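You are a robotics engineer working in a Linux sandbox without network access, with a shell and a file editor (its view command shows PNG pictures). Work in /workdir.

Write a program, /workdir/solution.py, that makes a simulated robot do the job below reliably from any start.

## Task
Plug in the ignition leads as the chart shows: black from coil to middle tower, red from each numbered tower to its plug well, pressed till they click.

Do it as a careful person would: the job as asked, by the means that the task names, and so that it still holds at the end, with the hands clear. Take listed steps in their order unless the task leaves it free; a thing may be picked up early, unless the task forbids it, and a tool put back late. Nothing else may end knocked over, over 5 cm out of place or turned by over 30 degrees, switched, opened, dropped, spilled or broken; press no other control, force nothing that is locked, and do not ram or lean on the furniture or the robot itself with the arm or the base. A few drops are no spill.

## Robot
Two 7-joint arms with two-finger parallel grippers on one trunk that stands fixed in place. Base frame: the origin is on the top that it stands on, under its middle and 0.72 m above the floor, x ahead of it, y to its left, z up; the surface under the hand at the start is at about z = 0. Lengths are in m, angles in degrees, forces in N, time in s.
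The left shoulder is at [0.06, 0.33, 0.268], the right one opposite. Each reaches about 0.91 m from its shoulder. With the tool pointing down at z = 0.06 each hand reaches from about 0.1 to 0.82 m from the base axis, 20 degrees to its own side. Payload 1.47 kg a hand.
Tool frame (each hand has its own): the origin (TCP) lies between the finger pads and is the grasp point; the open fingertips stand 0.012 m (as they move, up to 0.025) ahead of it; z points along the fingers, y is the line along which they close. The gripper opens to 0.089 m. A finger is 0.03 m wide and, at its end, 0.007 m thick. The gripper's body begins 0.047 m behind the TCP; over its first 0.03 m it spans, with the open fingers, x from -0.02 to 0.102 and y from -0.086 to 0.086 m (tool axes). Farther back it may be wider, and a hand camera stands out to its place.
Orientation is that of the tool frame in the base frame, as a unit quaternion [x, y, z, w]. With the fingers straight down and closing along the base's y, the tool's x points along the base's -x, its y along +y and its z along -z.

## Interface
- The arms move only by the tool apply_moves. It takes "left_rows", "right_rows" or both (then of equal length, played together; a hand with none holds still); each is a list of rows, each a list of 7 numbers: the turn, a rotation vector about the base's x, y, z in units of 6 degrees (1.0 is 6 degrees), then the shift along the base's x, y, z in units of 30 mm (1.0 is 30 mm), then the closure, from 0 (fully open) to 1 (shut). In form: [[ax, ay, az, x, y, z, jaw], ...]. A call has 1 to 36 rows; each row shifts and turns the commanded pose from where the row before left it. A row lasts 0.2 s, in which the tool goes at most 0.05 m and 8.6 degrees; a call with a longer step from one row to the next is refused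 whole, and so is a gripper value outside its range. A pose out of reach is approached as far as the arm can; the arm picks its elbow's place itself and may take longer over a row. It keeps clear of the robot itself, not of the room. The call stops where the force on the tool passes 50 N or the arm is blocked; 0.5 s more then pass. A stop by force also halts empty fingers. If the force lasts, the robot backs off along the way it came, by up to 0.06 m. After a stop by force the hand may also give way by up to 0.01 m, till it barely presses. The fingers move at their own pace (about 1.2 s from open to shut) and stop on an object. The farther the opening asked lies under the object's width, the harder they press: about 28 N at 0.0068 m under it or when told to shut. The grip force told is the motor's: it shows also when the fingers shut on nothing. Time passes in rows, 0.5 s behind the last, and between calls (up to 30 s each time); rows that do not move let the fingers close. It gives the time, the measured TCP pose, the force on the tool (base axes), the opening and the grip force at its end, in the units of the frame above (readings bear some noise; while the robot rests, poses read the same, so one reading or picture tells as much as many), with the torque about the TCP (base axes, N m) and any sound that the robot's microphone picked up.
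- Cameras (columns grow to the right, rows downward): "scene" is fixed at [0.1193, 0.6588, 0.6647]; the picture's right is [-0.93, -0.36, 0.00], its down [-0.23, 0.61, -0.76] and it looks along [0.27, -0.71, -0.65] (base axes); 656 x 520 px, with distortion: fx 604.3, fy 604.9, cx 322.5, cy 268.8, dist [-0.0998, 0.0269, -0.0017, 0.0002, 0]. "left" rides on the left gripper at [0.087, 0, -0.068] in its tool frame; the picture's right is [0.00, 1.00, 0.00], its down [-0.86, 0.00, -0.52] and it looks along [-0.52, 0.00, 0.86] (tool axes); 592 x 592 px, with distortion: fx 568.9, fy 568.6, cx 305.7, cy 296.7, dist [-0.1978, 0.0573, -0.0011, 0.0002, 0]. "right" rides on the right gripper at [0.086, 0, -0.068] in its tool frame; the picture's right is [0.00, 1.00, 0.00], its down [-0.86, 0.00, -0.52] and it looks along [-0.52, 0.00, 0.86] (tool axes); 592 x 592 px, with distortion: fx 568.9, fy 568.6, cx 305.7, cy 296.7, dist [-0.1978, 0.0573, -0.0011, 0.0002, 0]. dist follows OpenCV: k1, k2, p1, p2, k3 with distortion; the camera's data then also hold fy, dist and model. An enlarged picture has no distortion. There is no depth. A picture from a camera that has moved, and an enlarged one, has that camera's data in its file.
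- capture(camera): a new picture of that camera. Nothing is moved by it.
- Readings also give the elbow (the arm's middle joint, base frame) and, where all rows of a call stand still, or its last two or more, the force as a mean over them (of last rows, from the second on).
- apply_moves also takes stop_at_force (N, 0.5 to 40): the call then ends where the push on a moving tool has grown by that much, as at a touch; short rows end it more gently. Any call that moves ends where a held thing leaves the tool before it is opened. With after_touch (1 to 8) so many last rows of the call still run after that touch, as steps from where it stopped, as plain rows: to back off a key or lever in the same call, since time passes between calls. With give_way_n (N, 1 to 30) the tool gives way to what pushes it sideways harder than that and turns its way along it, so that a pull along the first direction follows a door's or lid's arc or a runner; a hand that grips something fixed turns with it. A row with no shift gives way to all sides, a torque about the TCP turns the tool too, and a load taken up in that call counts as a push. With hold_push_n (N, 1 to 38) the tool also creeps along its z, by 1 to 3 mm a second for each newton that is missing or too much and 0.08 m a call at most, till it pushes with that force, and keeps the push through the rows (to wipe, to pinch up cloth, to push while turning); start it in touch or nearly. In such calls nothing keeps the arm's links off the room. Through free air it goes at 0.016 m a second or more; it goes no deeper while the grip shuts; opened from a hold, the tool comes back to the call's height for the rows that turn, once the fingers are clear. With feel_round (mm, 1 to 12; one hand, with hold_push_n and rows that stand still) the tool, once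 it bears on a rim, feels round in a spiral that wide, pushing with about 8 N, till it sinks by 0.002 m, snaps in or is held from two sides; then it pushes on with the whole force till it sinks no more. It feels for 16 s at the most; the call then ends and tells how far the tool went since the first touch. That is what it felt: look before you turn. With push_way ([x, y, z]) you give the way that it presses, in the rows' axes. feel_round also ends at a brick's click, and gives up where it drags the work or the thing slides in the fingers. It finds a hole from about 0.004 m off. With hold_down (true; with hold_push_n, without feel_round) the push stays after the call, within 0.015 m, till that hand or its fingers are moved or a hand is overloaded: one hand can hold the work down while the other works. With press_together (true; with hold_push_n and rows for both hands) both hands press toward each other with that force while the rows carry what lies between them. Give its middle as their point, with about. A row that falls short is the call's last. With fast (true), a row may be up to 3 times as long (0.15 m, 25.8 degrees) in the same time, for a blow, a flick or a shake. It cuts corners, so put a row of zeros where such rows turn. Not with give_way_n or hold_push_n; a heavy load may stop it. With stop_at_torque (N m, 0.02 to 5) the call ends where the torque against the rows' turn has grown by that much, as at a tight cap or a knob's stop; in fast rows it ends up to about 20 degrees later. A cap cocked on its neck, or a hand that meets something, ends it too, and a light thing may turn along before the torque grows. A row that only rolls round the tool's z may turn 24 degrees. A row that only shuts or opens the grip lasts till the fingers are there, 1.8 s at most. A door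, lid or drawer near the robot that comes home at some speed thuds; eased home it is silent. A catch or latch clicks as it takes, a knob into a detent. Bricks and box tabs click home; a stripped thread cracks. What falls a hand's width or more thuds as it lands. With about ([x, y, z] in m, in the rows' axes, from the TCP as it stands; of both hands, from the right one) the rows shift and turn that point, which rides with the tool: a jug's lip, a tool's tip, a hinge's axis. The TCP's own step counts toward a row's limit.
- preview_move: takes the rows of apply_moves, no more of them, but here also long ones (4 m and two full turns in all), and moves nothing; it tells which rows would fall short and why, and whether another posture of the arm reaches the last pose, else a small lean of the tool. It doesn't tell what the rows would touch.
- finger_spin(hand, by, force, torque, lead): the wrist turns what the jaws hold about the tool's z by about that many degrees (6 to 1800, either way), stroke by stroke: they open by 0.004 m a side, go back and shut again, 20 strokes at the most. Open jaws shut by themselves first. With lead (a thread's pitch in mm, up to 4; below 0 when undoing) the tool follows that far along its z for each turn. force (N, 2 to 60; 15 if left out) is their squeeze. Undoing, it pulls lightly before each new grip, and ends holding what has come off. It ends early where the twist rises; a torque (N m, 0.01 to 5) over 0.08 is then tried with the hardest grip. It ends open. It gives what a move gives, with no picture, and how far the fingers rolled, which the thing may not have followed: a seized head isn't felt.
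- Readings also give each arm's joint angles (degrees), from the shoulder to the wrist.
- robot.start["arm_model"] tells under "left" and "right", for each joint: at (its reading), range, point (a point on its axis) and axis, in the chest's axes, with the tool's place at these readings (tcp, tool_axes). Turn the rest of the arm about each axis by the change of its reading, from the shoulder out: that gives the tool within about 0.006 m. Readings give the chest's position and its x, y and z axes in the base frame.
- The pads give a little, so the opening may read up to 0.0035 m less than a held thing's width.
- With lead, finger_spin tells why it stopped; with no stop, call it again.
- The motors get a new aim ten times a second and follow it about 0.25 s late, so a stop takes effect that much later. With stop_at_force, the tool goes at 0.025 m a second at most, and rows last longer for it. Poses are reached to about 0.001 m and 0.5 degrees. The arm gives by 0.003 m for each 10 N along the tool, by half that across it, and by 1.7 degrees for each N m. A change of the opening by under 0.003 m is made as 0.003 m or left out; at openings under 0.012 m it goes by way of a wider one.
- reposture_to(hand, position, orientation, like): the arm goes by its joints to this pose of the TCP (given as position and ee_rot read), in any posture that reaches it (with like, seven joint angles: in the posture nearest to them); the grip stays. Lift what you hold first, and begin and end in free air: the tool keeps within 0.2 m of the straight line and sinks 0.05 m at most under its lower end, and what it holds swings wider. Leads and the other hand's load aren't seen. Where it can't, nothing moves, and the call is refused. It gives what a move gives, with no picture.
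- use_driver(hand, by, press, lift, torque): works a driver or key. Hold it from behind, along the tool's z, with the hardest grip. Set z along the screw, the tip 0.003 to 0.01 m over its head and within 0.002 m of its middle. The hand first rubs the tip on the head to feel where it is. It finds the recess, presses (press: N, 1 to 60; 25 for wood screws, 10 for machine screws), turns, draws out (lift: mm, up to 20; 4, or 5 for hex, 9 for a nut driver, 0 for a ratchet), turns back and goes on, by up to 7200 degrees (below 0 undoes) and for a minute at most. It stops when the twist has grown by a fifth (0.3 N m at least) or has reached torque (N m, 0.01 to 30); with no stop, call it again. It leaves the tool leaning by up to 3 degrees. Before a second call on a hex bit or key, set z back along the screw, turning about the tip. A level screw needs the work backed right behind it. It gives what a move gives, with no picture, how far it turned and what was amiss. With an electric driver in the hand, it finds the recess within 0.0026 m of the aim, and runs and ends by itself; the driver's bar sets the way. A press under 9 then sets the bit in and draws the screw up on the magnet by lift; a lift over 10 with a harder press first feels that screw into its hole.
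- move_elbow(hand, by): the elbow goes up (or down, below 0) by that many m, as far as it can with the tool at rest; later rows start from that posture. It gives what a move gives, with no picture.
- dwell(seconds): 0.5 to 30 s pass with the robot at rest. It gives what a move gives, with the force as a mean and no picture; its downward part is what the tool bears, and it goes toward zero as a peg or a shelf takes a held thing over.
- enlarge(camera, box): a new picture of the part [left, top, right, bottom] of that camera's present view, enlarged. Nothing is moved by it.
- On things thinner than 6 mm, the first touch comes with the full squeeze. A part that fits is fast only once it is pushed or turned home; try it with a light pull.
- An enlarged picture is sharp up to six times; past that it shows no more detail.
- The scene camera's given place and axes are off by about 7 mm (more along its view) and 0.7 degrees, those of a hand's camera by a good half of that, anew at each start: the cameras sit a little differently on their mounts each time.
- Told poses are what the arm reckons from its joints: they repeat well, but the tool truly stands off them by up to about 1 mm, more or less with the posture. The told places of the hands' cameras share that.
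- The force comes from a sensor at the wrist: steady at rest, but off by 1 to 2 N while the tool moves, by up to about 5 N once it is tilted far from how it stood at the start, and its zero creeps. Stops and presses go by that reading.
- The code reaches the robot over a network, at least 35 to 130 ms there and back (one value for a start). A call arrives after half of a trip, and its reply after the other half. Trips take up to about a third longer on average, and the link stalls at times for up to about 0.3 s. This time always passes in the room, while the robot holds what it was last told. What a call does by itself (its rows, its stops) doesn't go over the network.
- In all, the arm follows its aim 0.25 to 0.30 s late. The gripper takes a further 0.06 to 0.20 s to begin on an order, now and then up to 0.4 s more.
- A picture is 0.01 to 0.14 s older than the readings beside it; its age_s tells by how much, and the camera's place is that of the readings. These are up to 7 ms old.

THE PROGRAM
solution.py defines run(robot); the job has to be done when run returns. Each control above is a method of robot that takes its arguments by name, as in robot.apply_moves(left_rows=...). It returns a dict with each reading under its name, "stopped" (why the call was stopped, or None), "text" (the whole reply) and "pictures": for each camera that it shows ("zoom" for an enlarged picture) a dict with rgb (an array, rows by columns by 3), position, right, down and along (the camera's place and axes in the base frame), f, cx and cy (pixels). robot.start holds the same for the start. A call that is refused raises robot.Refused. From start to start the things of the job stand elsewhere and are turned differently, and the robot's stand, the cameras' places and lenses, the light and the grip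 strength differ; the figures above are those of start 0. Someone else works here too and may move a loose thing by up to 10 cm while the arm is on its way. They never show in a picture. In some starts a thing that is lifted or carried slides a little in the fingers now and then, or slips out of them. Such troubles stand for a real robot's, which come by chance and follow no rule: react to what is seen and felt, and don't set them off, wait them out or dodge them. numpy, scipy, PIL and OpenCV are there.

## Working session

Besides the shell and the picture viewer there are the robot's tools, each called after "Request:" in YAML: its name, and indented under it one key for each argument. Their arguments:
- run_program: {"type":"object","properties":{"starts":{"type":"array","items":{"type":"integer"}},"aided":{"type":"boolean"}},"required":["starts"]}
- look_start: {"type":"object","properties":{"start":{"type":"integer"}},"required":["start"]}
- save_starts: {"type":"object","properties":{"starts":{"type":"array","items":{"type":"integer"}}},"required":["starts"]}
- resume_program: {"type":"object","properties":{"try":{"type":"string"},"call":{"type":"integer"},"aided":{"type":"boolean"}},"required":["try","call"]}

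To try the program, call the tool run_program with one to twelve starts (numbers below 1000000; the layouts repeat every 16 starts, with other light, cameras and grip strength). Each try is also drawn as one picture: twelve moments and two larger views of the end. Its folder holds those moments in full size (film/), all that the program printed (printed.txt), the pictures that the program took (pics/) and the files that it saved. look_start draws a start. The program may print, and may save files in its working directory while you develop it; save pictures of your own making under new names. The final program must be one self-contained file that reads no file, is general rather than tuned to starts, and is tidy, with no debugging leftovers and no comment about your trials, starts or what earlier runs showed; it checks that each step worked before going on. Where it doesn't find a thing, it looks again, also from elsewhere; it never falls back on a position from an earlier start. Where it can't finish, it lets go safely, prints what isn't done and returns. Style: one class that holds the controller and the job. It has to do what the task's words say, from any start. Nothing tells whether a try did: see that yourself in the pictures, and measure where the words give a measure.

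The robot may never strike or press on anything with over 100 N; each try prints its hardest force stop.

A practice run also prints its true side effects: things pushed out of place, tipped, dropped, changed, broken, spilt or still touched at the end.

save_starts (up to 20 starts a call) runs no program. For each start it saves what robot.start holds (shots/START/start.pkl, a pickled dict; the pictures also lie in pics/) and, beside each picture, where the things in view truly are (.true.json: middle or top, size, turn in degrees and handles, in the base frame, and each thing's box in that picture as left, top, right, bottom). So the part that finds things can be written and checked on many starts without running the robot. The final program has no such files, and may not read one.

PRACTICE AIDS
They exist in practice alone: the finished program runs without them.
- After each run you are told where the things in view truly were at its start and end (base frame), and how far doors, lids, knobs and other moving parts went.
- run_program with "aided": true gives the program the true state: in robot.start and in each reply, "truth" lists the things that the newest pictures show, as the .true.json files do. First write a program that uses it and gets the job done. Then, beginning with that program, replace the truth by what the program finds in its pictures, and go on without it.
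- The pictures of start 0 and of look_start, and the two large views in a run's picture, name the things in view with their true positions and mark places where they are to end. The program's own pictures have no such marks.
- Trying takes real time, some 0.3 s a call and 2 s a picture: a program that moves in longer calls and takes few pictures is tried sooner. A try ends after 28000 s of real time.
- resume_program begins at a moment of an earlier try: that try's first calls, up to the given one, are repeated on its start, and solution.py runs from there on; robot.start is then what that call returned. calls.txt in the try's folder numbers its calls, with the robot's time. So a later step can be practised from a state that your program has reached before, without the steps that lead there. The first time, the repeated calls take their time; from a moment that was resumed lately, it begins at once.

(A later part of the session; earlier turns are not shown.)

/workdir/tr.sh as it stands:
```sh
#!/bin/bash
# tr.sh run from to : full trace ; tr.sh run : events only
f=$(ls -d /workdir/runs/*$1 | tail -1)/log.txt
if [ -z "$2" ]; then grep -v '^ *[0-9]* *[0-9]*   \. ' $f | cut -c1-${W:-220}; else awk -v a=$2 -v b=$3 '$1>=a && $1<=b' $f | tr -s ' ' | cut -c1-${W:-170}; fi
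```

View /workdir/start0/pics/000_scene.png

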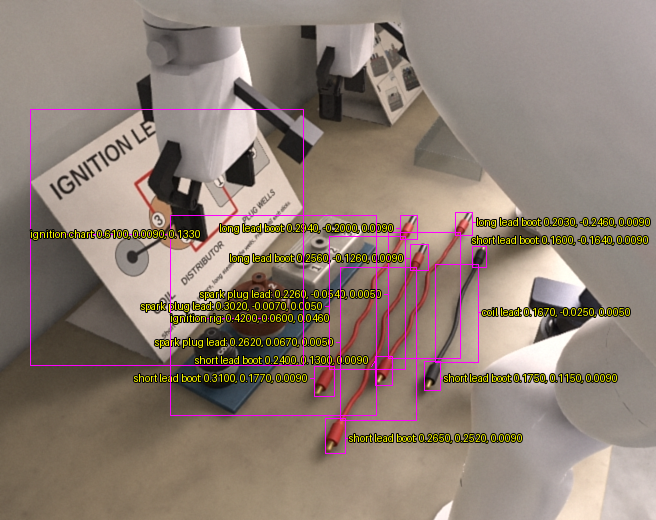

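```bash
cd /workdir && ./tr.sh 011_start0 33 37; ./tr.sh 011_start0 64 100; ./tr.sh 011_start0 157 190
```

```text
 33 58 . apply right [ 159.8 -144.5 56.4] F [ 0.4 0.6 -0.1] w 88.8/29.2 [-32 -26 111 144 6 72 150] ['take']
 34 58 fit 2 black [ 159. -175.2 11. ] [ -5.7 -99.7 4.6] 0.68 err(ax,lat,deep) [-0.2 -0.5 2. ] ang [-0.8 2.7]
 35 60 . apply right [ 159.8 -145.4 28.8] F [1.2 0.5 0. ] w 88.8/29.2 [-38 -31 118 144 11 68 147] ['take']
 36 61 . apply right [ 159.7 -145.4 28.7] F [ 1.1 0.7 -0.1] w 88.8/18.1 [-38 -31 118 144 11 68 147] ['take']
 36 61 < take True
 37 63 . apply right [ 159.9 -144.9 78.3] F [ 0.8 0.9 -0.6] w 88.8/18.1 [-27 -22 105 144 2 75 152] ['pick_up']
 37 63 > take_hanging left
 64 110 . apply right [426.9 101.4 144. ] F [-0.5 -0.8 -0.4] w 16.6/18.1 [-63 -32 106 129 106 40 77] ['aim']
 64 110 aim (2, array([ 0. , -0.2])) grip [-0.4 -2.2 1.3] piv -0.3 rig [419.9 59. 0. ] -99.9 ([0.42, 0.06, 0.046], -100.0)
 64 110 > press_home right middle tower
 65 112 . apply right [426.3 101.7 131.7] F [-1. -0.7 0.3] w 16.6/18.1 [-65 -34 108 129 110 41 74] ['press_home']
 65 112 NOTE right ['press_home'] ["stopped in row 9 (right hand): the force on the tool changed by as much as was asked; the commanded pose now lies on the row's line, a
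 66 121 . apply right [426.4 101.9 125.4] F [-1.2 -0.3 0.6] w 16.6/17.0 [-66 -35 109 129 113 42 72] ['press_home']
 66 121 NOTE right ['press_home'] ['the right tool went since the first touch: [0.0004, -0.0001, -0.0065]', 'stopped in row 2 (right hand): it sank and bears again, or is
 67 123 . apply right [426.4 101.8 125.4] F [-2.5 -1.6 4. ] w 16.6/17.0 [-66 -35 109 129 113 43 72] ['press_home']
 68 124 . apply right [426.5 101.8 125.3] F [-4. -2.8 8.4] w 16.6/17.0 [-66 -35 109 129 113 43 72] ['press_home']
 69 125 . apply right [426.4 101.7 125.1] F [-3.5 -2.7 10.7] w 16.6/17.0 [-66 -35 109 130 114 43 71] ['press_home']
 70 126 . apply right [426.1 101.4 124.8] F [-3.1 -3.1 13.7] w 16.6/17.0 [-66 -35 109 130 115 43 71] ['press_home']
 71 128 . apply right [426.1 101.5 124.3] F [-3.4 -2.3 15.3] w 16.6/17.0 [-66 -35 109 130 115 43 70] ['press_home']
 72 129 . apply right [425.7 101.6 123.6] F [-3.4 -2.1 17.8] w 16.6/17.0 [-66 -35 109 130 116 43 70] ['press_home']
 73 130 . apply right [425.4 101.8 122.6] F [-3.8 -2.7 19.9] w 16.6/17.0 [-66 -35 109 130 116 43 69] ['press_home']
 74 132 . apply right [424.4 101.8 118.1] F [-2. -0.8 16.1] w 16.6/16.6 [-66 -36 110 130 117 44 69] ['press_home']
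 74 132 NOTE right ['press_home'] ['heard: snap']
 75 133 . apply right [424.3 101.9 118.3] F [2.4 2.6 5.9] w 16.6/16.6 [-66 -36 110 130 116 43 70] ['press_home']
 76 134 . apply right [424.2 102. 118.4] F [2.9 1.9 4.5] w 16.6/16.6 [-66 -36 110 130 116 43 70] ['press_home']
 77 136 . apply right [424.2 102. 118.5] F [2.4 1.9 1.3] w 16.6/16.6 [-66 -36 110 130 116 43 70] ['press_home']
 77 136 < press_home True
 78 137 . apply right [424.2 102. 118.4] F [-0.1 -1.2 -0.5] w 16.6/22.6 [-66 -36 110 130 116 43 70] ['let_go']
 79 139 . apply right [407.8 57.8 133.9] F [-0.5 -1. -0.5] w 16.6/22.6 [-56 -27 99 138 111 40 67] ['let_go']
 79 139 > plug left
 80 141 . repos right [ 476.9 -178. 225.2] F [ 0.4 -0.5 -0.2] w 16.6/22.6 [-56 -30 58 137 62 63 47] ['park']
 81 143 . repos right [ 299.6 -450.2 300.6] F [ 0.4 -0.6 -0.3] w 16.6/22.6 [-61 -38 21 135 17 91 24] ['park']
 82 144 . repos left [427.9 269.6 145.6] F [ 0. 0. -0.1] w 16.6/22.6 [-24 -13 13 152 64 55 52] ['carry']
 83 146 . apply left [441.7 232.4 146.5] F [ 0. 0.5 -0.3] w 16.6/22.6 [-20 -12 16 151 69 50 54] ['plug']
 84 148 . repos right [ 474.5 -290.1 241.9] F [ 0.6 -0.1 0.2] w 16.6/22.6 [-23 -9 39 124 -20 70 -36] ['look_at']
 85 151 . repos right [345.1 178.1 197.6] F [ 0.1 -0.3 -0.3] w 16.6/22.6 [ 14 20 57 114 -56 47 -96] ['look_at']
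 86 151 > aim left coil
 88 151 fit 2 black [446.1 217.4 116.7] [ -1.3 1.9 -100. ] 0.46 err(ax,lat,deep) [-1.2 1.1 -0.2] ang [0.3 1.3]
 89 152 . apply left [442.2 233.2 145.9] F [ 0. 0.5 -0.2] w 16.6/22.6 [-21 -11 16 151 70 52 52] ['aim']
 89 152 aim (2, array([0.1, 0.6])) grip [0.6 0.9 4.4] piv 1.5 rig [419.8 59.6 0. ] -99.9 ([0.42, 0.06, 0.046], -100.0)
 89 152 > press_home left coil
 90 155 . apply left [442.5 233.3 132.1] F [-1.3 0.3 3.8] w 16.6/22.6 [-20 -8 16 151 72 50 50] ['press_home']
 91 156 . apply left [442.7 233.4 128.7] F [-2.4 -0.1 7.2] w 16.6/22.6 [-20 -7 16 151 72 50 49] ['press_home']
 92 157 . apply left [442.5 233.5 128.3] F [-2. 0. 9.6] w 16.6/22.6 [-20 -7 16 151 72 50 48] ['press_home']
 93 159 . apply left [442.4 233.6 127.5] F [-3.5 -0.2 13.8] w 16.6/22.6 [-20 -7 16 151 73 50 48] ['press_home']
 94 160 . apply left [442.3 233.6 127. ] F [-3.4 0.1 15.9] w 16.6/22.6 [-20 -7 16 151 73 50 48] ['press_home']
 95 161 . apply left [442.4 233.7 126.3] F [-4.4 -0.2 18.8] w 16.6/22.6 [-20 -7 15 151 73 50 47] ['press_home']
 96 162 . apply left [442.1 233.4 122.5] F [-0.2 -1.3 14.7] w 16.6/22.6 [-20 -6 16 151 74 49 46] ['press_home']
 96 162 NOTE left ['press_home'] ['heard: snap']
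 97 164 . apply left [442.1 233.2 122.6] F [3.1 0.4 4.9] w 16.6/22.6 [-20 -7 16 152 74 49 47] ['press_home']
 98 165 . apply left [442.1 233.1 122.6] F [5.1 0.6 0.3] w 16.6/22.6 [-20 -7 16 152 74 49 47] ['press_home']
 98 165 < press_home True
 99 167 . apply left [442.1 233.1 122.5] F [ 0. -0.2 0.2] w 22.6/22.6 [-20 -7 16 152 74 49 47] ['let_go']
100 168 . apply left [423.3 275.8 139.8] F [-0.3 0.1 0.1] w 22.6/22.6 [-24 -12 10 153 65 56 48] ['let_go']
157 278 . apply right [ 376. -103.8 127.1] F [-0.4 -0.2 -0.8] w 16.6/17.8 [-20 -36 73 160 156 18 61] ['aim']
157 278 aim (2, array([-0.2, 0.2])) grip [-1.7 -0.8 3.3] piv 7.0 rig [420. 59.4 0. ] -99.9 ([0.42, 0.06, 0.046], -100.0)
157 278 > press_home right well 3
158 280 . apply right [ 375.9 -103.3 115.2] F [-0.6 -0.5 -0.7] w 16.6/17.0 [-23 -36 77 160 158 20 59] ['press_home']
158 280 NOTE right ['press_home'] ["stopped in row 9 (right hand): the force on the tool changed by as much as was asked; the commanded pose now lies on the row's line, a
159 285 . apply right [ 374.5 -104. 97.2] F [-0.4 -0.7 0. ] w 16.6/16.6 [-29 -39 85 162 167 26 56] ['press_home']
159 285 NOTE right ['press_home'] ['the right tool went since the first touch: [-0.0012, 0.0002, -0.0074]', 'stopped in row 2 (right hand): it sank and bears again, or is
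160 288 . apply right [ 375. -103.7 96.2] F [-3.4 -2.6 12.6] w 16.6/16.6 [-29 -39 86 162 168 27 56] ['press_home']
161 289 . apply right [ 375.8 -103.3 94.4] F [-2.8 -2.4 23.1] w 16.6/16.6 [-30 -40 87 162 170 28 55] ['press_home']
162 291 . apply right [ 375.5 -103. 88. ] F [-0.3 -1.2 17.7] w 16.6/16.6 [-32 -40 89 162 171 29 54] ['press_home']
163 292 . apply right [ 375.5 -103.5 86.5] F [-0.2 -0.4 17.6] w 16.6/16.6 [-32 -40 89 162 172 30 54] ['press_home']
164 294 . apply right [ 375.5 -103.5 86.4] F [-1.6 -1.5 23.6] w 16.6/16.6 [-32 -40 89 162 172 30 54] ['press_home']
165 295 . apply right [ 375.4 -103.5 86.4] F [-3.2 -2.4 30.6] w 16.6/16.6 [-32 -40 90 162 172 30 54] ['press_home']
166 296 . apply right [ 375.3 -103.6 86.3] F [-1.9 -2.9 36. ] w 16.6/16.6 [-32 -40 90 162 172 30 54] ['press_home']
167 297 . apply right [ 375.3 -103.6 86.2] F [-3.5 -3.8 42.6] w 16.6/16.6 [-32 -40 90 163 173 30 54] ['press_home']
168 299 . apply right [ 375.3 -103.6 86.2] F [ 1.6 -1.4 31.5] w 16.6/16.6 [-32 -40 90 162 173 30 54] ['press_home']
169 301 . apply right [ 375.4 -103.5 86.4] F [ 3.8 1.5 18.6] w 16.6/16.6 [-32 -40 89 162 172 30 54] ['press_home']
170 302 . apply right [ 375.6 -103.5 86.5] F [3.9 2.9 7.1] w 16.6/16.6 [-32 -39 89 162 171 29 54] ['press_home']
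171 304 . apply right [ 375.5 -103.5 86.7] F [2. 2.5 0. ] w 16.6/16.6 [-32 -39 88 162 170 29 54] ['press_home']
171 304 < press_home False
171 304 TROUBLE no click at the well 3 plug
171 304 > plug right
172 305 . repos left [311.2 96. 164.7] F [ 0.6 -0.1 -0.2] w 16.6/16.6 [ 40 -1 -37 152 -110 -47 -140] ['carry']
172 305 REFUSED reposture_to right it found no way there; nothing moved plug/carry
173 308 . apply right [ 340.5 -127.1 125.2] F [-0.5 -0.4 -0.9] w 16.6/16.6 [ -4 -38 62 167 160 14 58] ['carry']
174 309 . apply right [ 376.5 -104.1 126.4] F [-0.8 -0.7 -0.7] w 16.6/16.6 [-18 -32 69 160 160 17 53] ['plug']
174 309 > aim right well 3
176 309 fit 2 long [395.8 -92.6 101. ] [ 8.6 5.6 -99.5] 0.61 err(ax,lat,deep) [-1. 0.5 0.7] ang [ 1. -0.8]
177 311 . apply right [ 370.6 -105. 129.4] F [-0.2 -0.8 -0.9] w 16.6/16.6 [-12 -26 63 156 152 8 57] ['aim']
177 311 aim (2, array([-6.6])) grip [-1.1 -0. 1. ] piv 1.3 rig [413.8 57.6 0. ] -99.9 ([0.406, 0.044, 0.046], -103.0)
177 311 > press_home right well 3
178 313 . apply right [ 370.3 -105.2 113.7] F [-0.2 -0.5 -0.7] w 16.6/16.6 [-19 -27 70 157 156 11 54] ['press_home']
179 315 . apply right [ 370.6 -104.8 110.3] F [-1.2 -2.9 11.5] w 16.6/16.6 [-21 -27 71 157 157 12 53] ['press_home']
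180 317 . apply right [ 372.1 -103.3 110. ] F [-3.3 -4. 24.9] w 16.6/16.6 [-22 -28 73 157 159 14 52] ['press_home']
181 320 . apply right [ 373.8 -101.9 109.5] F [-1.3 -3.2 35.5] w 16.6/16.6 [-23 -28 74 157 160 15 52] ['press_home']
182 322 . apply right [ 376. -100.1 107.7] F [ 1.2 -3.1 46.1] w 16.6/16.6 [-25 -29 76 157 162 16 51] ['press_home']
183 323 . apply right [ 376.4 -100.1 107.7] F [ 3.3 0.5 34.6] w 16.6/16.6 [-25 -29 75 157 161 16 51] ['press_home']
184 325 . apply right [ 375.5 -100.7 108. ] F [ 3.9 1.7 23.8] w 16.6/16.6 [-24 -28 75 157 160 16 51] ['press_home']
185 327 . apply right [ 375.4 -101. 108.2] F [ 3.5 3. 14.6] w 16.6/16.6 [-24 -27 74 157 159 15 52] ['press_home']
186 328 . apply right [ 374.3 -101.6 108.3] F [3.5 3. 5.7] w 16.6/16.6 [-23 -27 73 157 158 14 52] ['press_home']
187 330 . apply right [ 374.1 -101.7 108.4] F [2.7 1.8 4.1] w 16.6/16.6 [-23 -27 73 156 158 13 52] ['press_home']
188 331 . apply right [ 374.3 -101.7 108.5] F [ 2.9 2.6 -1.2] w 16.6/16.6 [-23 -26 73 156 158 13 52] ['press_home']
188 331 < press_home False
188 331 TROUBLE no click at the well 3 plug
188 331 > plug right
189 332 . repos left [305.1 94. 164.3] F [ 0.7 -0.1 -0.1] w 16.6/16.6 [ 40 -2 -37 153 -110 -46 -140] ['carry']
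190 334 . repos right [ 335.8 -125.2 128.8] F [-0.2 -0.4 -0.8] w 16.6/16.6 [ 2 -32 54 164 151 6 62] ['carry']
```

```bash
cd /workdir && ls runs runs/011_start0 runs/011_start0/film; ls runs/011_start0/pics | head -80; cat off.py; cat fake.py; cat mont.py
```

```text
runs:
003_start0
004_start0
005_start0
006_start0
007_start0
008_start16
009_start1
009_start11
009_start12
009_start13
009_start14
009_start4
009_start6
009_start9
010_start9
011_start0

runs/011_start0:
calls.txt
film
film.png
log.pkl
log.txt
pics
printed.txt
solution.py

runs/011_start0/film:
00_0s.png
01_23s.png
02_44s.png
03_67s.png
04_89s.png
05_121s.png
06_146s.png
07_184s.png
08_220s.png
09_276s.png
10_325s.png
11_388s.png
000_left.json
000_left.png
000_right.json
000_right.png
000_scene.json
000_scene.png
004_left.json
004_left.png
007_right.json
007_right.png
014_left.json
014_left.png
017_left.json
017_left.png
019_left.json
019_left.png
024_right.json
024_right.png
026_right.json
026_right.png
029_right.json
029_right.png
032_left.json
032_left.png
034_right.json
034_right.png
041_right.json
041_right.png
043_right.json
043_right.png
055_left.json
055_left.png
059_left.json
059_left.png
061_left.json
061_left.png
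079_zoom.json
079_zoom.png
080_zoom.json
080_zoom.png
107_right.json
107_right.png
108_zoom.json
108_zoom.png
109_zoom.json
109_zoom.png
131_left.json
131_left.png
135_right.json
135_right.png
141_right.json
141_right.png
143_right.json
143_right.png
153_left.json
153_left.png
158_left.json
158_left.png
171_left.json
171_left.png
174_left.json
174_left.png
177_left.json
177_left.png
189_zoom.json
189_zoom.png
190_zoom.json
190_zoom.png
212_zoom.json
212_zoom.png
213_zoom.json
213_zoom.png
230_zoom.json
230_zoom.png
231_zoom.json
231_zoom.png
249_zoom.json
249_zoom.png
250_zoom.json
250_zoom.png
"""offline harness"""
import pickle,glob,time,sys
for f in sorted(glob.glob('src/[0-9]*.py')): pass
exec(compile(''.join(open(f).read() for f in sorted(glob.glob('src/[0-9]*.py'))),'all','exec'))
from mont import mont
np.set_printoptions(suppress=True,linewidth=200,precision=2)
class Fake:
    def __init__(s,n): s.start=pickle.load(open('shots/%d/start.pkl'%n,'rb'))
def load(f,n=0):
    L=pickle.load(open(f,'rb')); s=LeadFitter(Fake(n))
    for l in L:
        s.reading=l['read']; l['view']=s.view_of(l['cam'],l['pic']) if l['cam']!='scene' else None
    return s,L
def bgr(l): return l['pic']['rgb'][...,::-1].copy()
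def table_colour(s,L):
    for h in HANDS:
        V=[l['view'] for l in L if l['cam']==h and l['tag'] in('boot','pre','survey')]
        s.table_colour[h]=np.median(np.vstack([v.colour[v.free>0] - v.colour[v.free>0][:,1:2] for v in V]),0)
def true_boots(T):
    out=[];C=[(np.array(c),t['name']+str(np.round(t['centre'],2))) for t in T if 'corners' in t and 'lead' in t['name'] for c in t['corners']]
    for t in T:
        if 'boot' in t['name'] and C:
            c=np.array(t['centre']); e,n=min(C,key=lambda e:np.linalg.norm(e[0]-c))
            if np.linalg.norm(e-c)>.04: continue
            d=unit(c-e); k='long' if 'long' in t['name'] else 'black' if 'coil' in n else 'short'
            out.append(Record(kind=k,place=c+d*(.003 if k=='long' else .0115),axis=d,lead=n))
    return out
"""kinematic dry run of the job: no physics, perception from the truth"""
from off import *
import json,copy,os
def truth_of(n):
    T={}
    for f in glob.glob('shots/%d/pics/*.true.json'%n)+glob.glob('shots/%d/pics/*.true.json'%(n+16)):
        J=json.load(open(f)); J=J if isinstance(J,list) else [v for v in J.values() if isinstance(v,list)][0]
        for t in J: T[(t['name'],tuple(np.round(t['centre'],2)))]=t
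    return list(T.values())
class KinRobot:
    class Refused(Exception): pass
    def __init__(r,n): r.start=pickle.load(open('shots/%d/start.pkl'%n,'rb')); r.state={k:v for k,v in r.start.items()}; r.state['stopped']=None; r.n=0; r.log=[]
    def put(r,h,q):
        (p,),(R,)=r.s.forward(h,q)[:2]; r.state=dict(r.state); r.n+=1
        r.state.update({h+'_position':p,h+'_ee_rot':Rotation.from_matrix(R).as_quat(),h+'_joint angles':np.degrees(q)}); r.log.append((h,np.degrees(q).round())); return r.state
    def reposture_to(r,hand,position,like,orientation): return r.put(hand,np.radians(like))
    def dwell(r,seconds): return r.state
    def apply_moves(r,**k):
        for h in HANDS:
            if h+'_rows' in k:
                q=np.radians(r.state[h+'_joint angles']); (p,),(R,)=r.s.forward(h,q)[:2]
                for row in k[h+'_rows']:
                    p=p+np.array(row[3:6])*.03; R=Rotation.from_rotvec(np.array(row[:3])*6,degrees=True).as_matrix()@R
                    Q=r.s.solve(h,p,R,q[None])[0]
                    if len(Q): q=Q[0]
                r.put(h,q); r.state[h+'_width']=max(.0167,.0888*(1-row[6]))
        return r.state
class Dry(LeadFitter):
    def __init__(s,n):
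        r=KinRobot(n); super().__init__(r); r.s=s; T=truth_of(n); s.notes=[]
        g=[t for t in T if 'rig' in t['name']][0]; s.true_rig=Record(place=np.array(g['centre'])*[1,1,0],axes=turn(UP,g['yaw']))
        s.B=s.distinct([Record(score=.7,**vars(b)) for b in true_boots(T)])
    def view_of(s,h,p): return s.look(h)
    def look(s,h,box=None):
        p,R=s.pose(h); return Record(hand=h,place=p+R@CAMERA_PLACE,colour=np.ones((2,2,3)),free=np.ones((2,2)))
    def look_at(s,h,*a):
        v=super().look_at(h,*a)
        if v is None: s.notes.append('nolook %s %s'%(h,np.round(a[2])))
        return v
    def spot_rig(s,v): return copy.deepcopy(s.true_rig)
    def fit_rig(s,*a,**k): return copy.deepcopy(s.true_rig)
    def lying_boots(s,v,kind): return [b for b in s.B if b.kind==kind and b.place[2]<.03 and v.hand=='left']
    def crowding(s,v,b): return s.random.uniform(0,.1)
    def fit_boot(s,v,b,*a): return b
    def boots_around(s,v,kind,place):
        hb=s.held_boot(OTHER[v.hand]); d=turn(UP,s.random.normal(0,8))@unit(-s.pose(OTHER[v.hand])[1][:,0]*[1,1,0]); k=kind=='black'; t=np.radians(41 if k else 15)
        return [Record(kind=kind,score=.7,place=hb.place+d*(.247 if k else .22)-UP*(.07 if k else .17),axis=d*np.sin(t)-UP*np.cos(t))]
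    def take(s,h,b,*a):
        ok=super().take(h,b,*a); s.notes.append('%s%s'%(h[0].upper() if b.place[2]<.03 else h[0],'' if ok else '!'))
        if ok and hasattr(b,'lead'): s.B=[o for o in s.B if o.lead!=b.lead]
        return ok
    def aim(s,h,name): pass
    verbose=False
    def plan(s,h,stops,ahead=()):
        r=super().plan(h,stops,ahead); stops=[*stops,*ahead]
        if s.verbose:
            import inspect; who=[f.function for f in inspect.stack()[1:4]]
            def d(st):
                z=st.axes[:,2]; y=st.axes[:,1]; hd=heading_of(np.cross(y,UP)); return '%s h%.0f l%.0f'%((st.place*100).round(),hd,np.degrees(np.arctan2(z@turn(UP,hd)[:,0],-z[2])))
            if r is None:
                print('FAIL',h,who,np.degrees(s.joints(h)).round())
                for st in stops: print('    ',d(st),len(s.postures_at(h,st,s.joints(h)[None])[0]),len(s.postures_at(h,s.stop(st.place,st.axes),s.joints(h)[None])[0]))
            elif s.verbose>1: print('ok',h,who,'%.1f'%r.cost,d(stops[0]),np.degrees(r.postures[0]).round(),np.degrees(r.postures[-1]).round())
        return r
    def press_home(s,h,name):
        p,R=s.pose(h); ok=s.go_straight(h,p-UP*(HOVER+KINDS[SOCKETS[name].kind].tip_length+.01),R,pace=.01)
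        s.notes.append(name[0]+name[-1]+('' if ok else '!')); s.seats[name]=np.degrees(s.joints(h)).round(); return True
if __name__=='__main__':
    for n in map(int,sys.argv[1:]):
        s=Dry(n); s.verbose=int(os.environ.get('V',0)); s.seats={}; t=time.time()
        try: s.run()
        except RuntimeError as e: s.notes.append(str(e))
        print(n,len(s.B),s.true_rig.place[:2],round(heading_of(s.true_rig.axes[:,0])),' '.join(s.notes),'calls',s.robot.n,'%.0fs'%(time.time()-t),flush=True)
        if len(sys.argv)==2:
            for k,v in s.seats.items(): print(k,v)
import sys, cv2, numpy as np
def mont(files,out,cols=4,scale=1.0):
    ims=[cv2.imread(f) if isinstance(f,str) else f for f in files]
    ims=[cv2.resize(i,None,fx=scale,fy=scale,interpolation=cv2.INTER_AREA if scale<1 else cv2.INTER_CUBIC) for i in ims]
    h=max(i.shape[0] for i in ims); w=max(i.shape[1] for i in ims)
    rows=(len(ims)+cols-1)//cols
    M=np.zeros((rows*h,cols*w,3),np.uint8)
    for k,i in enumerate(ims):
        M[(k//cols)*h:(k//cols)*h+i.shape[0],(k%cols)*w:(k%cols)*w+i.shape[1]]=i
    cv2.imwrite(out,M)
if __name__=='__main__':
    mont(sys.argv[4:],sys.argv[1],int(sys.argv[2]),float(sys.argv[3]))
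```

View /workdir/runs/011_start0/film.png

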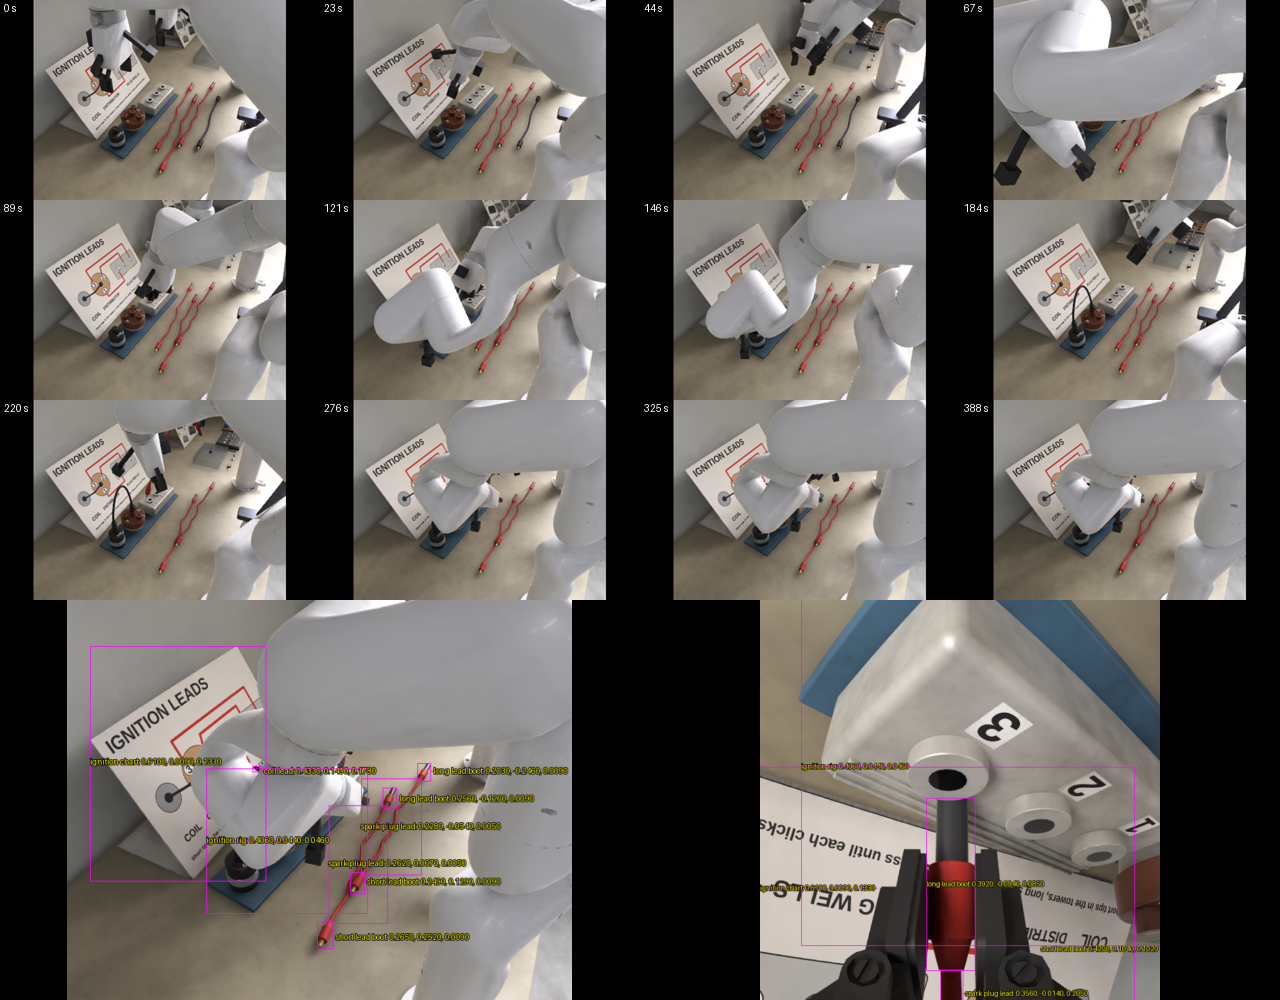

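```bash
cd /workdir && P=runs/011_start0/pics; python3 mont.py v/a.png 4 0.55 $P/043_right.png $P/079_zoom.png $P/080_zoom.png $P/143_right.png $P/189_zoom.png $P/190_zoom.png $P/108_zoom.png $P/109_zoom.png; sed -n '186,200p' runs/011_start0/calls.txt | cut -c1-250
```

```text
186 328.3 s apply_moves
187 329.5 s apply_moves
188 330.6 s apply_moves
189 332.2 s reposture_to
190 333.9 s reposture_to
191 335.5 s apply_moves
192 335.7 s enlarge
193 335.8 s enlarge
194 337.1 s apply_moves
195 339.5 s apply_moves
196 341.6 s apply_moves
197 343.6 s apply_moves
198 345.7 s apply_moves
199 347.8 s apply_moves
200 349.4 s apply_moves
```

View /workdir/v/a.png

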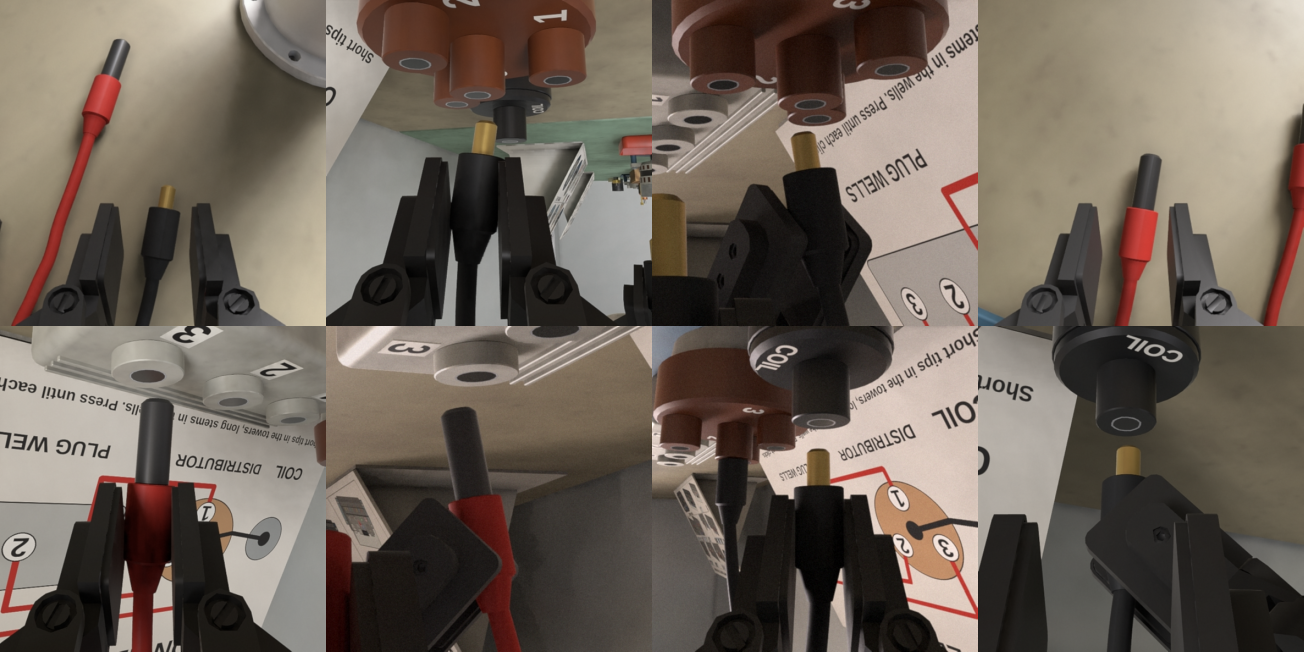

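```bash
cd /workdir && ./tr.sh 011_start0 119 155; grep -l snap runs/*/printed.txt; grep -n -B3 -A1 snap runs/00[5-8]*/printed.txt | cut -c1-220 | head -30
```

```text
119 201 . apply right [ 293.7 -175.4 28.4] F [-0.2 0.2 0.6] w 88.8/18.5 [ 66 15 -11 142 -30 62 160] ['take']
119 201 < take True
120 202 . apply right [ 294.3 -175.6 78.3] F [ 0.4 0.4 -0.4] w 88.8/18.5 [ 66 6 -10 142 -29 70 157] ['pick_up']
120 202 > take_hanging left
121 204 . repos right [ 286.2 -154.9 173.5] F [ 0.5 0.2 -0.2] w 88.8/18.5 [ 50 -10 0 137 -15 80 142] ['carry']
122 205 . repos right [ 278. -135.2 268.6] F [ 0.2 -0.3 -0.6] w 88.8/18.5 [ 45 -31 -3 138 -1 80 132] ['carry']
123 207 . repos right [ 269.8 -114.3 364.5] F [ 0. -0.8 -0.8] w 88.8/18.5 [ 34 -48 1 138 16 76 132] ['carry']
124 215 . dwell right [ 269.9 -114.3 364.3] F [-0.1 -0.7 -0.8] w 88.8/18.5 [ 34 -47 1 138 16 76 132] ['take_hanging']
125 217 . repos left [321. 142.8 268.9] F [-0.4 -0.5 -0.4] w 88.8/18.5 [ 30 -26 -3 134 12 78 62] ['look_at']
126 217 boots_around [('short', [379, 85, 155], 0.71), ('short', [293, 155, 92], 0.68)]
126 217 > take left
127 220 . apply left [321.4 144.1 269.9] F [-0.3 -0.2 0. ] w 40.0/18.5 [ 30 -26 -3 135 12 78 62] ['take']
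128 223 . repos left [583. 155.1 352.3] F [0. 0.1 0.1] w 40.0/18.1 [ 32 -14 -14 132 -66 15 -24] ['approach']
129 226 . repos left [374.9 140.7 202.2] F [-0.2 -0.1 -0.1] w 40.0/18.1 [ 28 -2 -19 129 -144 -48 -112] ['approach']
129 226 < approach (0, 0, 0)
130 226 fit 2 short [374.9 89.4 161.7] [ 14.2 30. -94.3] 0.20 err(ax,lat,deep) [-0.8 0.3 -6.7] ang [-0.6 2.4]
131 227 . apply left [375.3 169.6 211.6] F [-0.2 -0.2 -0.2] w 40.0/18.1 [ 25 -3 -22 129 -145 -50 -115] ['take']
131 227 TROUBLE the boot is not where it was seen take_hanging/take
131 227 > take_hanging left
132 230 . repos left [483. 172.6 688.3] F [-0.3 0.1 -0.1] w 40.0/18.1 [ 38 -16 -34 124 -46 -64 -107] ['park']
133 233 . repos left [430.1 642. 619.7] F [ 0.2 -0.2 -0.1] w 40.0/18.1 [ 49 -26 -47 120 55 -72 -98] ['park']
134 236 . repos left [299.6 449.7 300.3] F [-0.2 0.4 0. ] w 40.0/18.1 [ 71 -44 -64 116 152 -88 -94] ['park']
135 237 . repos right [ 269. -114.4 364.1] F [-0.4 -0.6 -0.5] w 40.0/18.1 [ 18 -50 16 137 18 78 133] ['carry']
136 238 . repos right [ 269.7 -114.6 364.1] F [ 0.4 -0.9 -0.7] w 40.0/18.1 [ 19 -45 9 135 24 82 122] ['carry']
137 239 . repos right [ 269.1 -114.7 364.8] F [-0.2 -0.6 -0.7] w 40.0/18.1 [ 17 -49 11 137 25 80 123] ['carry']
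138 248 . dwell right [ 269.2 -114.6 364.6] F [-0.1 -0.6 -0.7] w 40.0/17.8 [ 17 -49 11 137 25 80 123] ['take_hanging']
139 251 . repos left [607.5 311.6 498.7] F [ 0.1 0.1 -0.1] w 40.0/17.8 [ 65 -36 -46 126 75 -5 -9] ['look_at']
140 253 . repos left [321.6 144.2 269.2] F [-0.1 -0.3 0. ] w 40.0/17.8 [ 58 -30 -27 135 1 76 73] ['look_at']
141 253 boots_around [('short', [354, 102, 157], 0.78), ('short', [292, 156, 91], 0.67)]
141 253 > take left
142 257 . repos left [564.3 129.5 362.1] F [0.3 0. 0. ] w 40.0/17.8 [ 48 -18 -28 133 -73 14 -17] ['approach']
143 260 . repos left [351.2 156.6 205.7] F [ 0.1 -0.3 -0.2] w 40.0/17.8 [ 43 -6 -33 131 -150 -48 -105] ['approach']
143 260 < approach (0, 0, 0)
144 260 fit 2 short [354.3 103.3 159.5] [ 11.7 27.9 -95.3] 0.77 err(ax,lat,deep) [-1. -0.4 -1.5] ang [-1.7 1.1]
145 261 . apply left [352.7 137.4 199.8] F [ 0. -0.2 -0.1] w 40.0/17.8 [ 44 -3 -34 131 -144 -49 -109] ['take']
146 261 fit 2 short [354. 103. 159.3] [ 11.7 29. -95. ] 0.78 err(ax,lat,deep) [-1. -0.1 -1.8] ang [-1.7 1.8]
147 263 . apply left [351.3 111.4 192.6] F [ 0.2 -0.1 0.3] w 40.0/17.8 [ 46 -1 -31 130 -144 -46 -105] ['take']
148 265 . apply left [351.1 111.5 192.3] F [-0.1 -0.3 -0.1] w 16.6/17.8 [ 46 -1 -31 130 -144 -46 -105] ['take']
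148 265 < take True
148 265 > plug right
149 266 . repos right [ 293.1 -117.4 286. ] F [ 0. -1.3 -0.2] w 16.6/17.8 [ 12 -48 12 151 34 68 130] ['carry']
149 266 REFUSED reposture_to right it found no way there; nothing moved plug/carry
150 268 . apply right [ 317.8 -120.6 207.8] F [-0.5 -1. -0.8] w 16.6/17.8 [ 29 -55 14 177 62 23 108] ['carry']
150 268 REFUSED reposture_to right it found no way there; nothing moved plug/carry
151 269 . apply right [ 317.9 -120.8 205.6] F [-0.5 -1.4 -0.8] w 16.6/17.8 [ 29 -54 14 177 63 22 108] ['carry']
151 269 NOTE right ['carry'] ["right hand out of reach, approached as far as the arm can: row 1 (row 1: the arm would meet the robot's body; short by 0.014 m and 5.0 degr
151 269 TROUBLE the right arm did not get to its place plug/carry
151 269 > plug right
152 272 . repos left [311.2 96. 165. ] F [ 0.1 0.1 -0.2] w 16.6/17.8 [ 40 -1 -37 152 -110 -47 -140] ['carry']
153 274 . repos right [ 341.4 -124. 129.7] F [-0.7 -0.6 -0.7] w 16.6/17.8 [ 0 -31 57 163 143 6 70] ['carry']
154 276 . apply right [ 376.5 -102.5 130. ] F [-0.8 -1. -0.3] w 16.6/17.8 [-15 -26 66 156 145 8 65] ['plug']
154 276 > aim right well 3
runs/003_start0/printed.txt
runs/004_start0/printed.txt
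runs/006_start0/printed.txt
runs/009_start12/printed.txt
runs/006_start0/printed.txt-7-down 32.2 [0.4372, 0.2352, 0.1264] [-2.1, 0.8, 15.3] [-0.2, -0.05, -0.04] 0.0166 None  [([0.448, 0.217, 0.108], 3)]
runs/006_start0/printed.txt-8-down 33.1 [0.4372, 0.2353, 0.1261] [-1.9, -0.4, 16.9] [-0.24, -0.05, -0.05] 0.0166 None  [([0.448, 0.217, 0.108], 3)]
runs/006_start0/printed.txt-9-down 34.0 [0.4371, 0.2353, 0.1252] [-1.8, -0.1, 19.6] [-0.32, -0.1, -0.04] 0.0166 None  [([0.448, 0.217, 0.108], 3)]
runs/006_start0/printed.txt:10:down 34.8 [0.437, 0.2354, 0.1229] [-0.6, -0.1, 16.9] [-0.29, -0.15, 0.01] 0.0166 snap  [([0.448, 0.217, 0.105], 3)]
runs/006_start0/printed.txt-11-down 35.7 [0.437, 0.2355, 0.1224] [-0.7, -0.1, 17.2] [-0.3, -0.14, 0.0] 0.0166 None  [([0.448, 0.217, 0.104], 3)]
```

```bash
cd /workdir && P=runs/011_start0/pics; python3 mont.py v/a.png 4 0.55 $P/153_left.png $P/158_left.png $P/171_left.png $P/174_left.png
```

```text
(no output)
```

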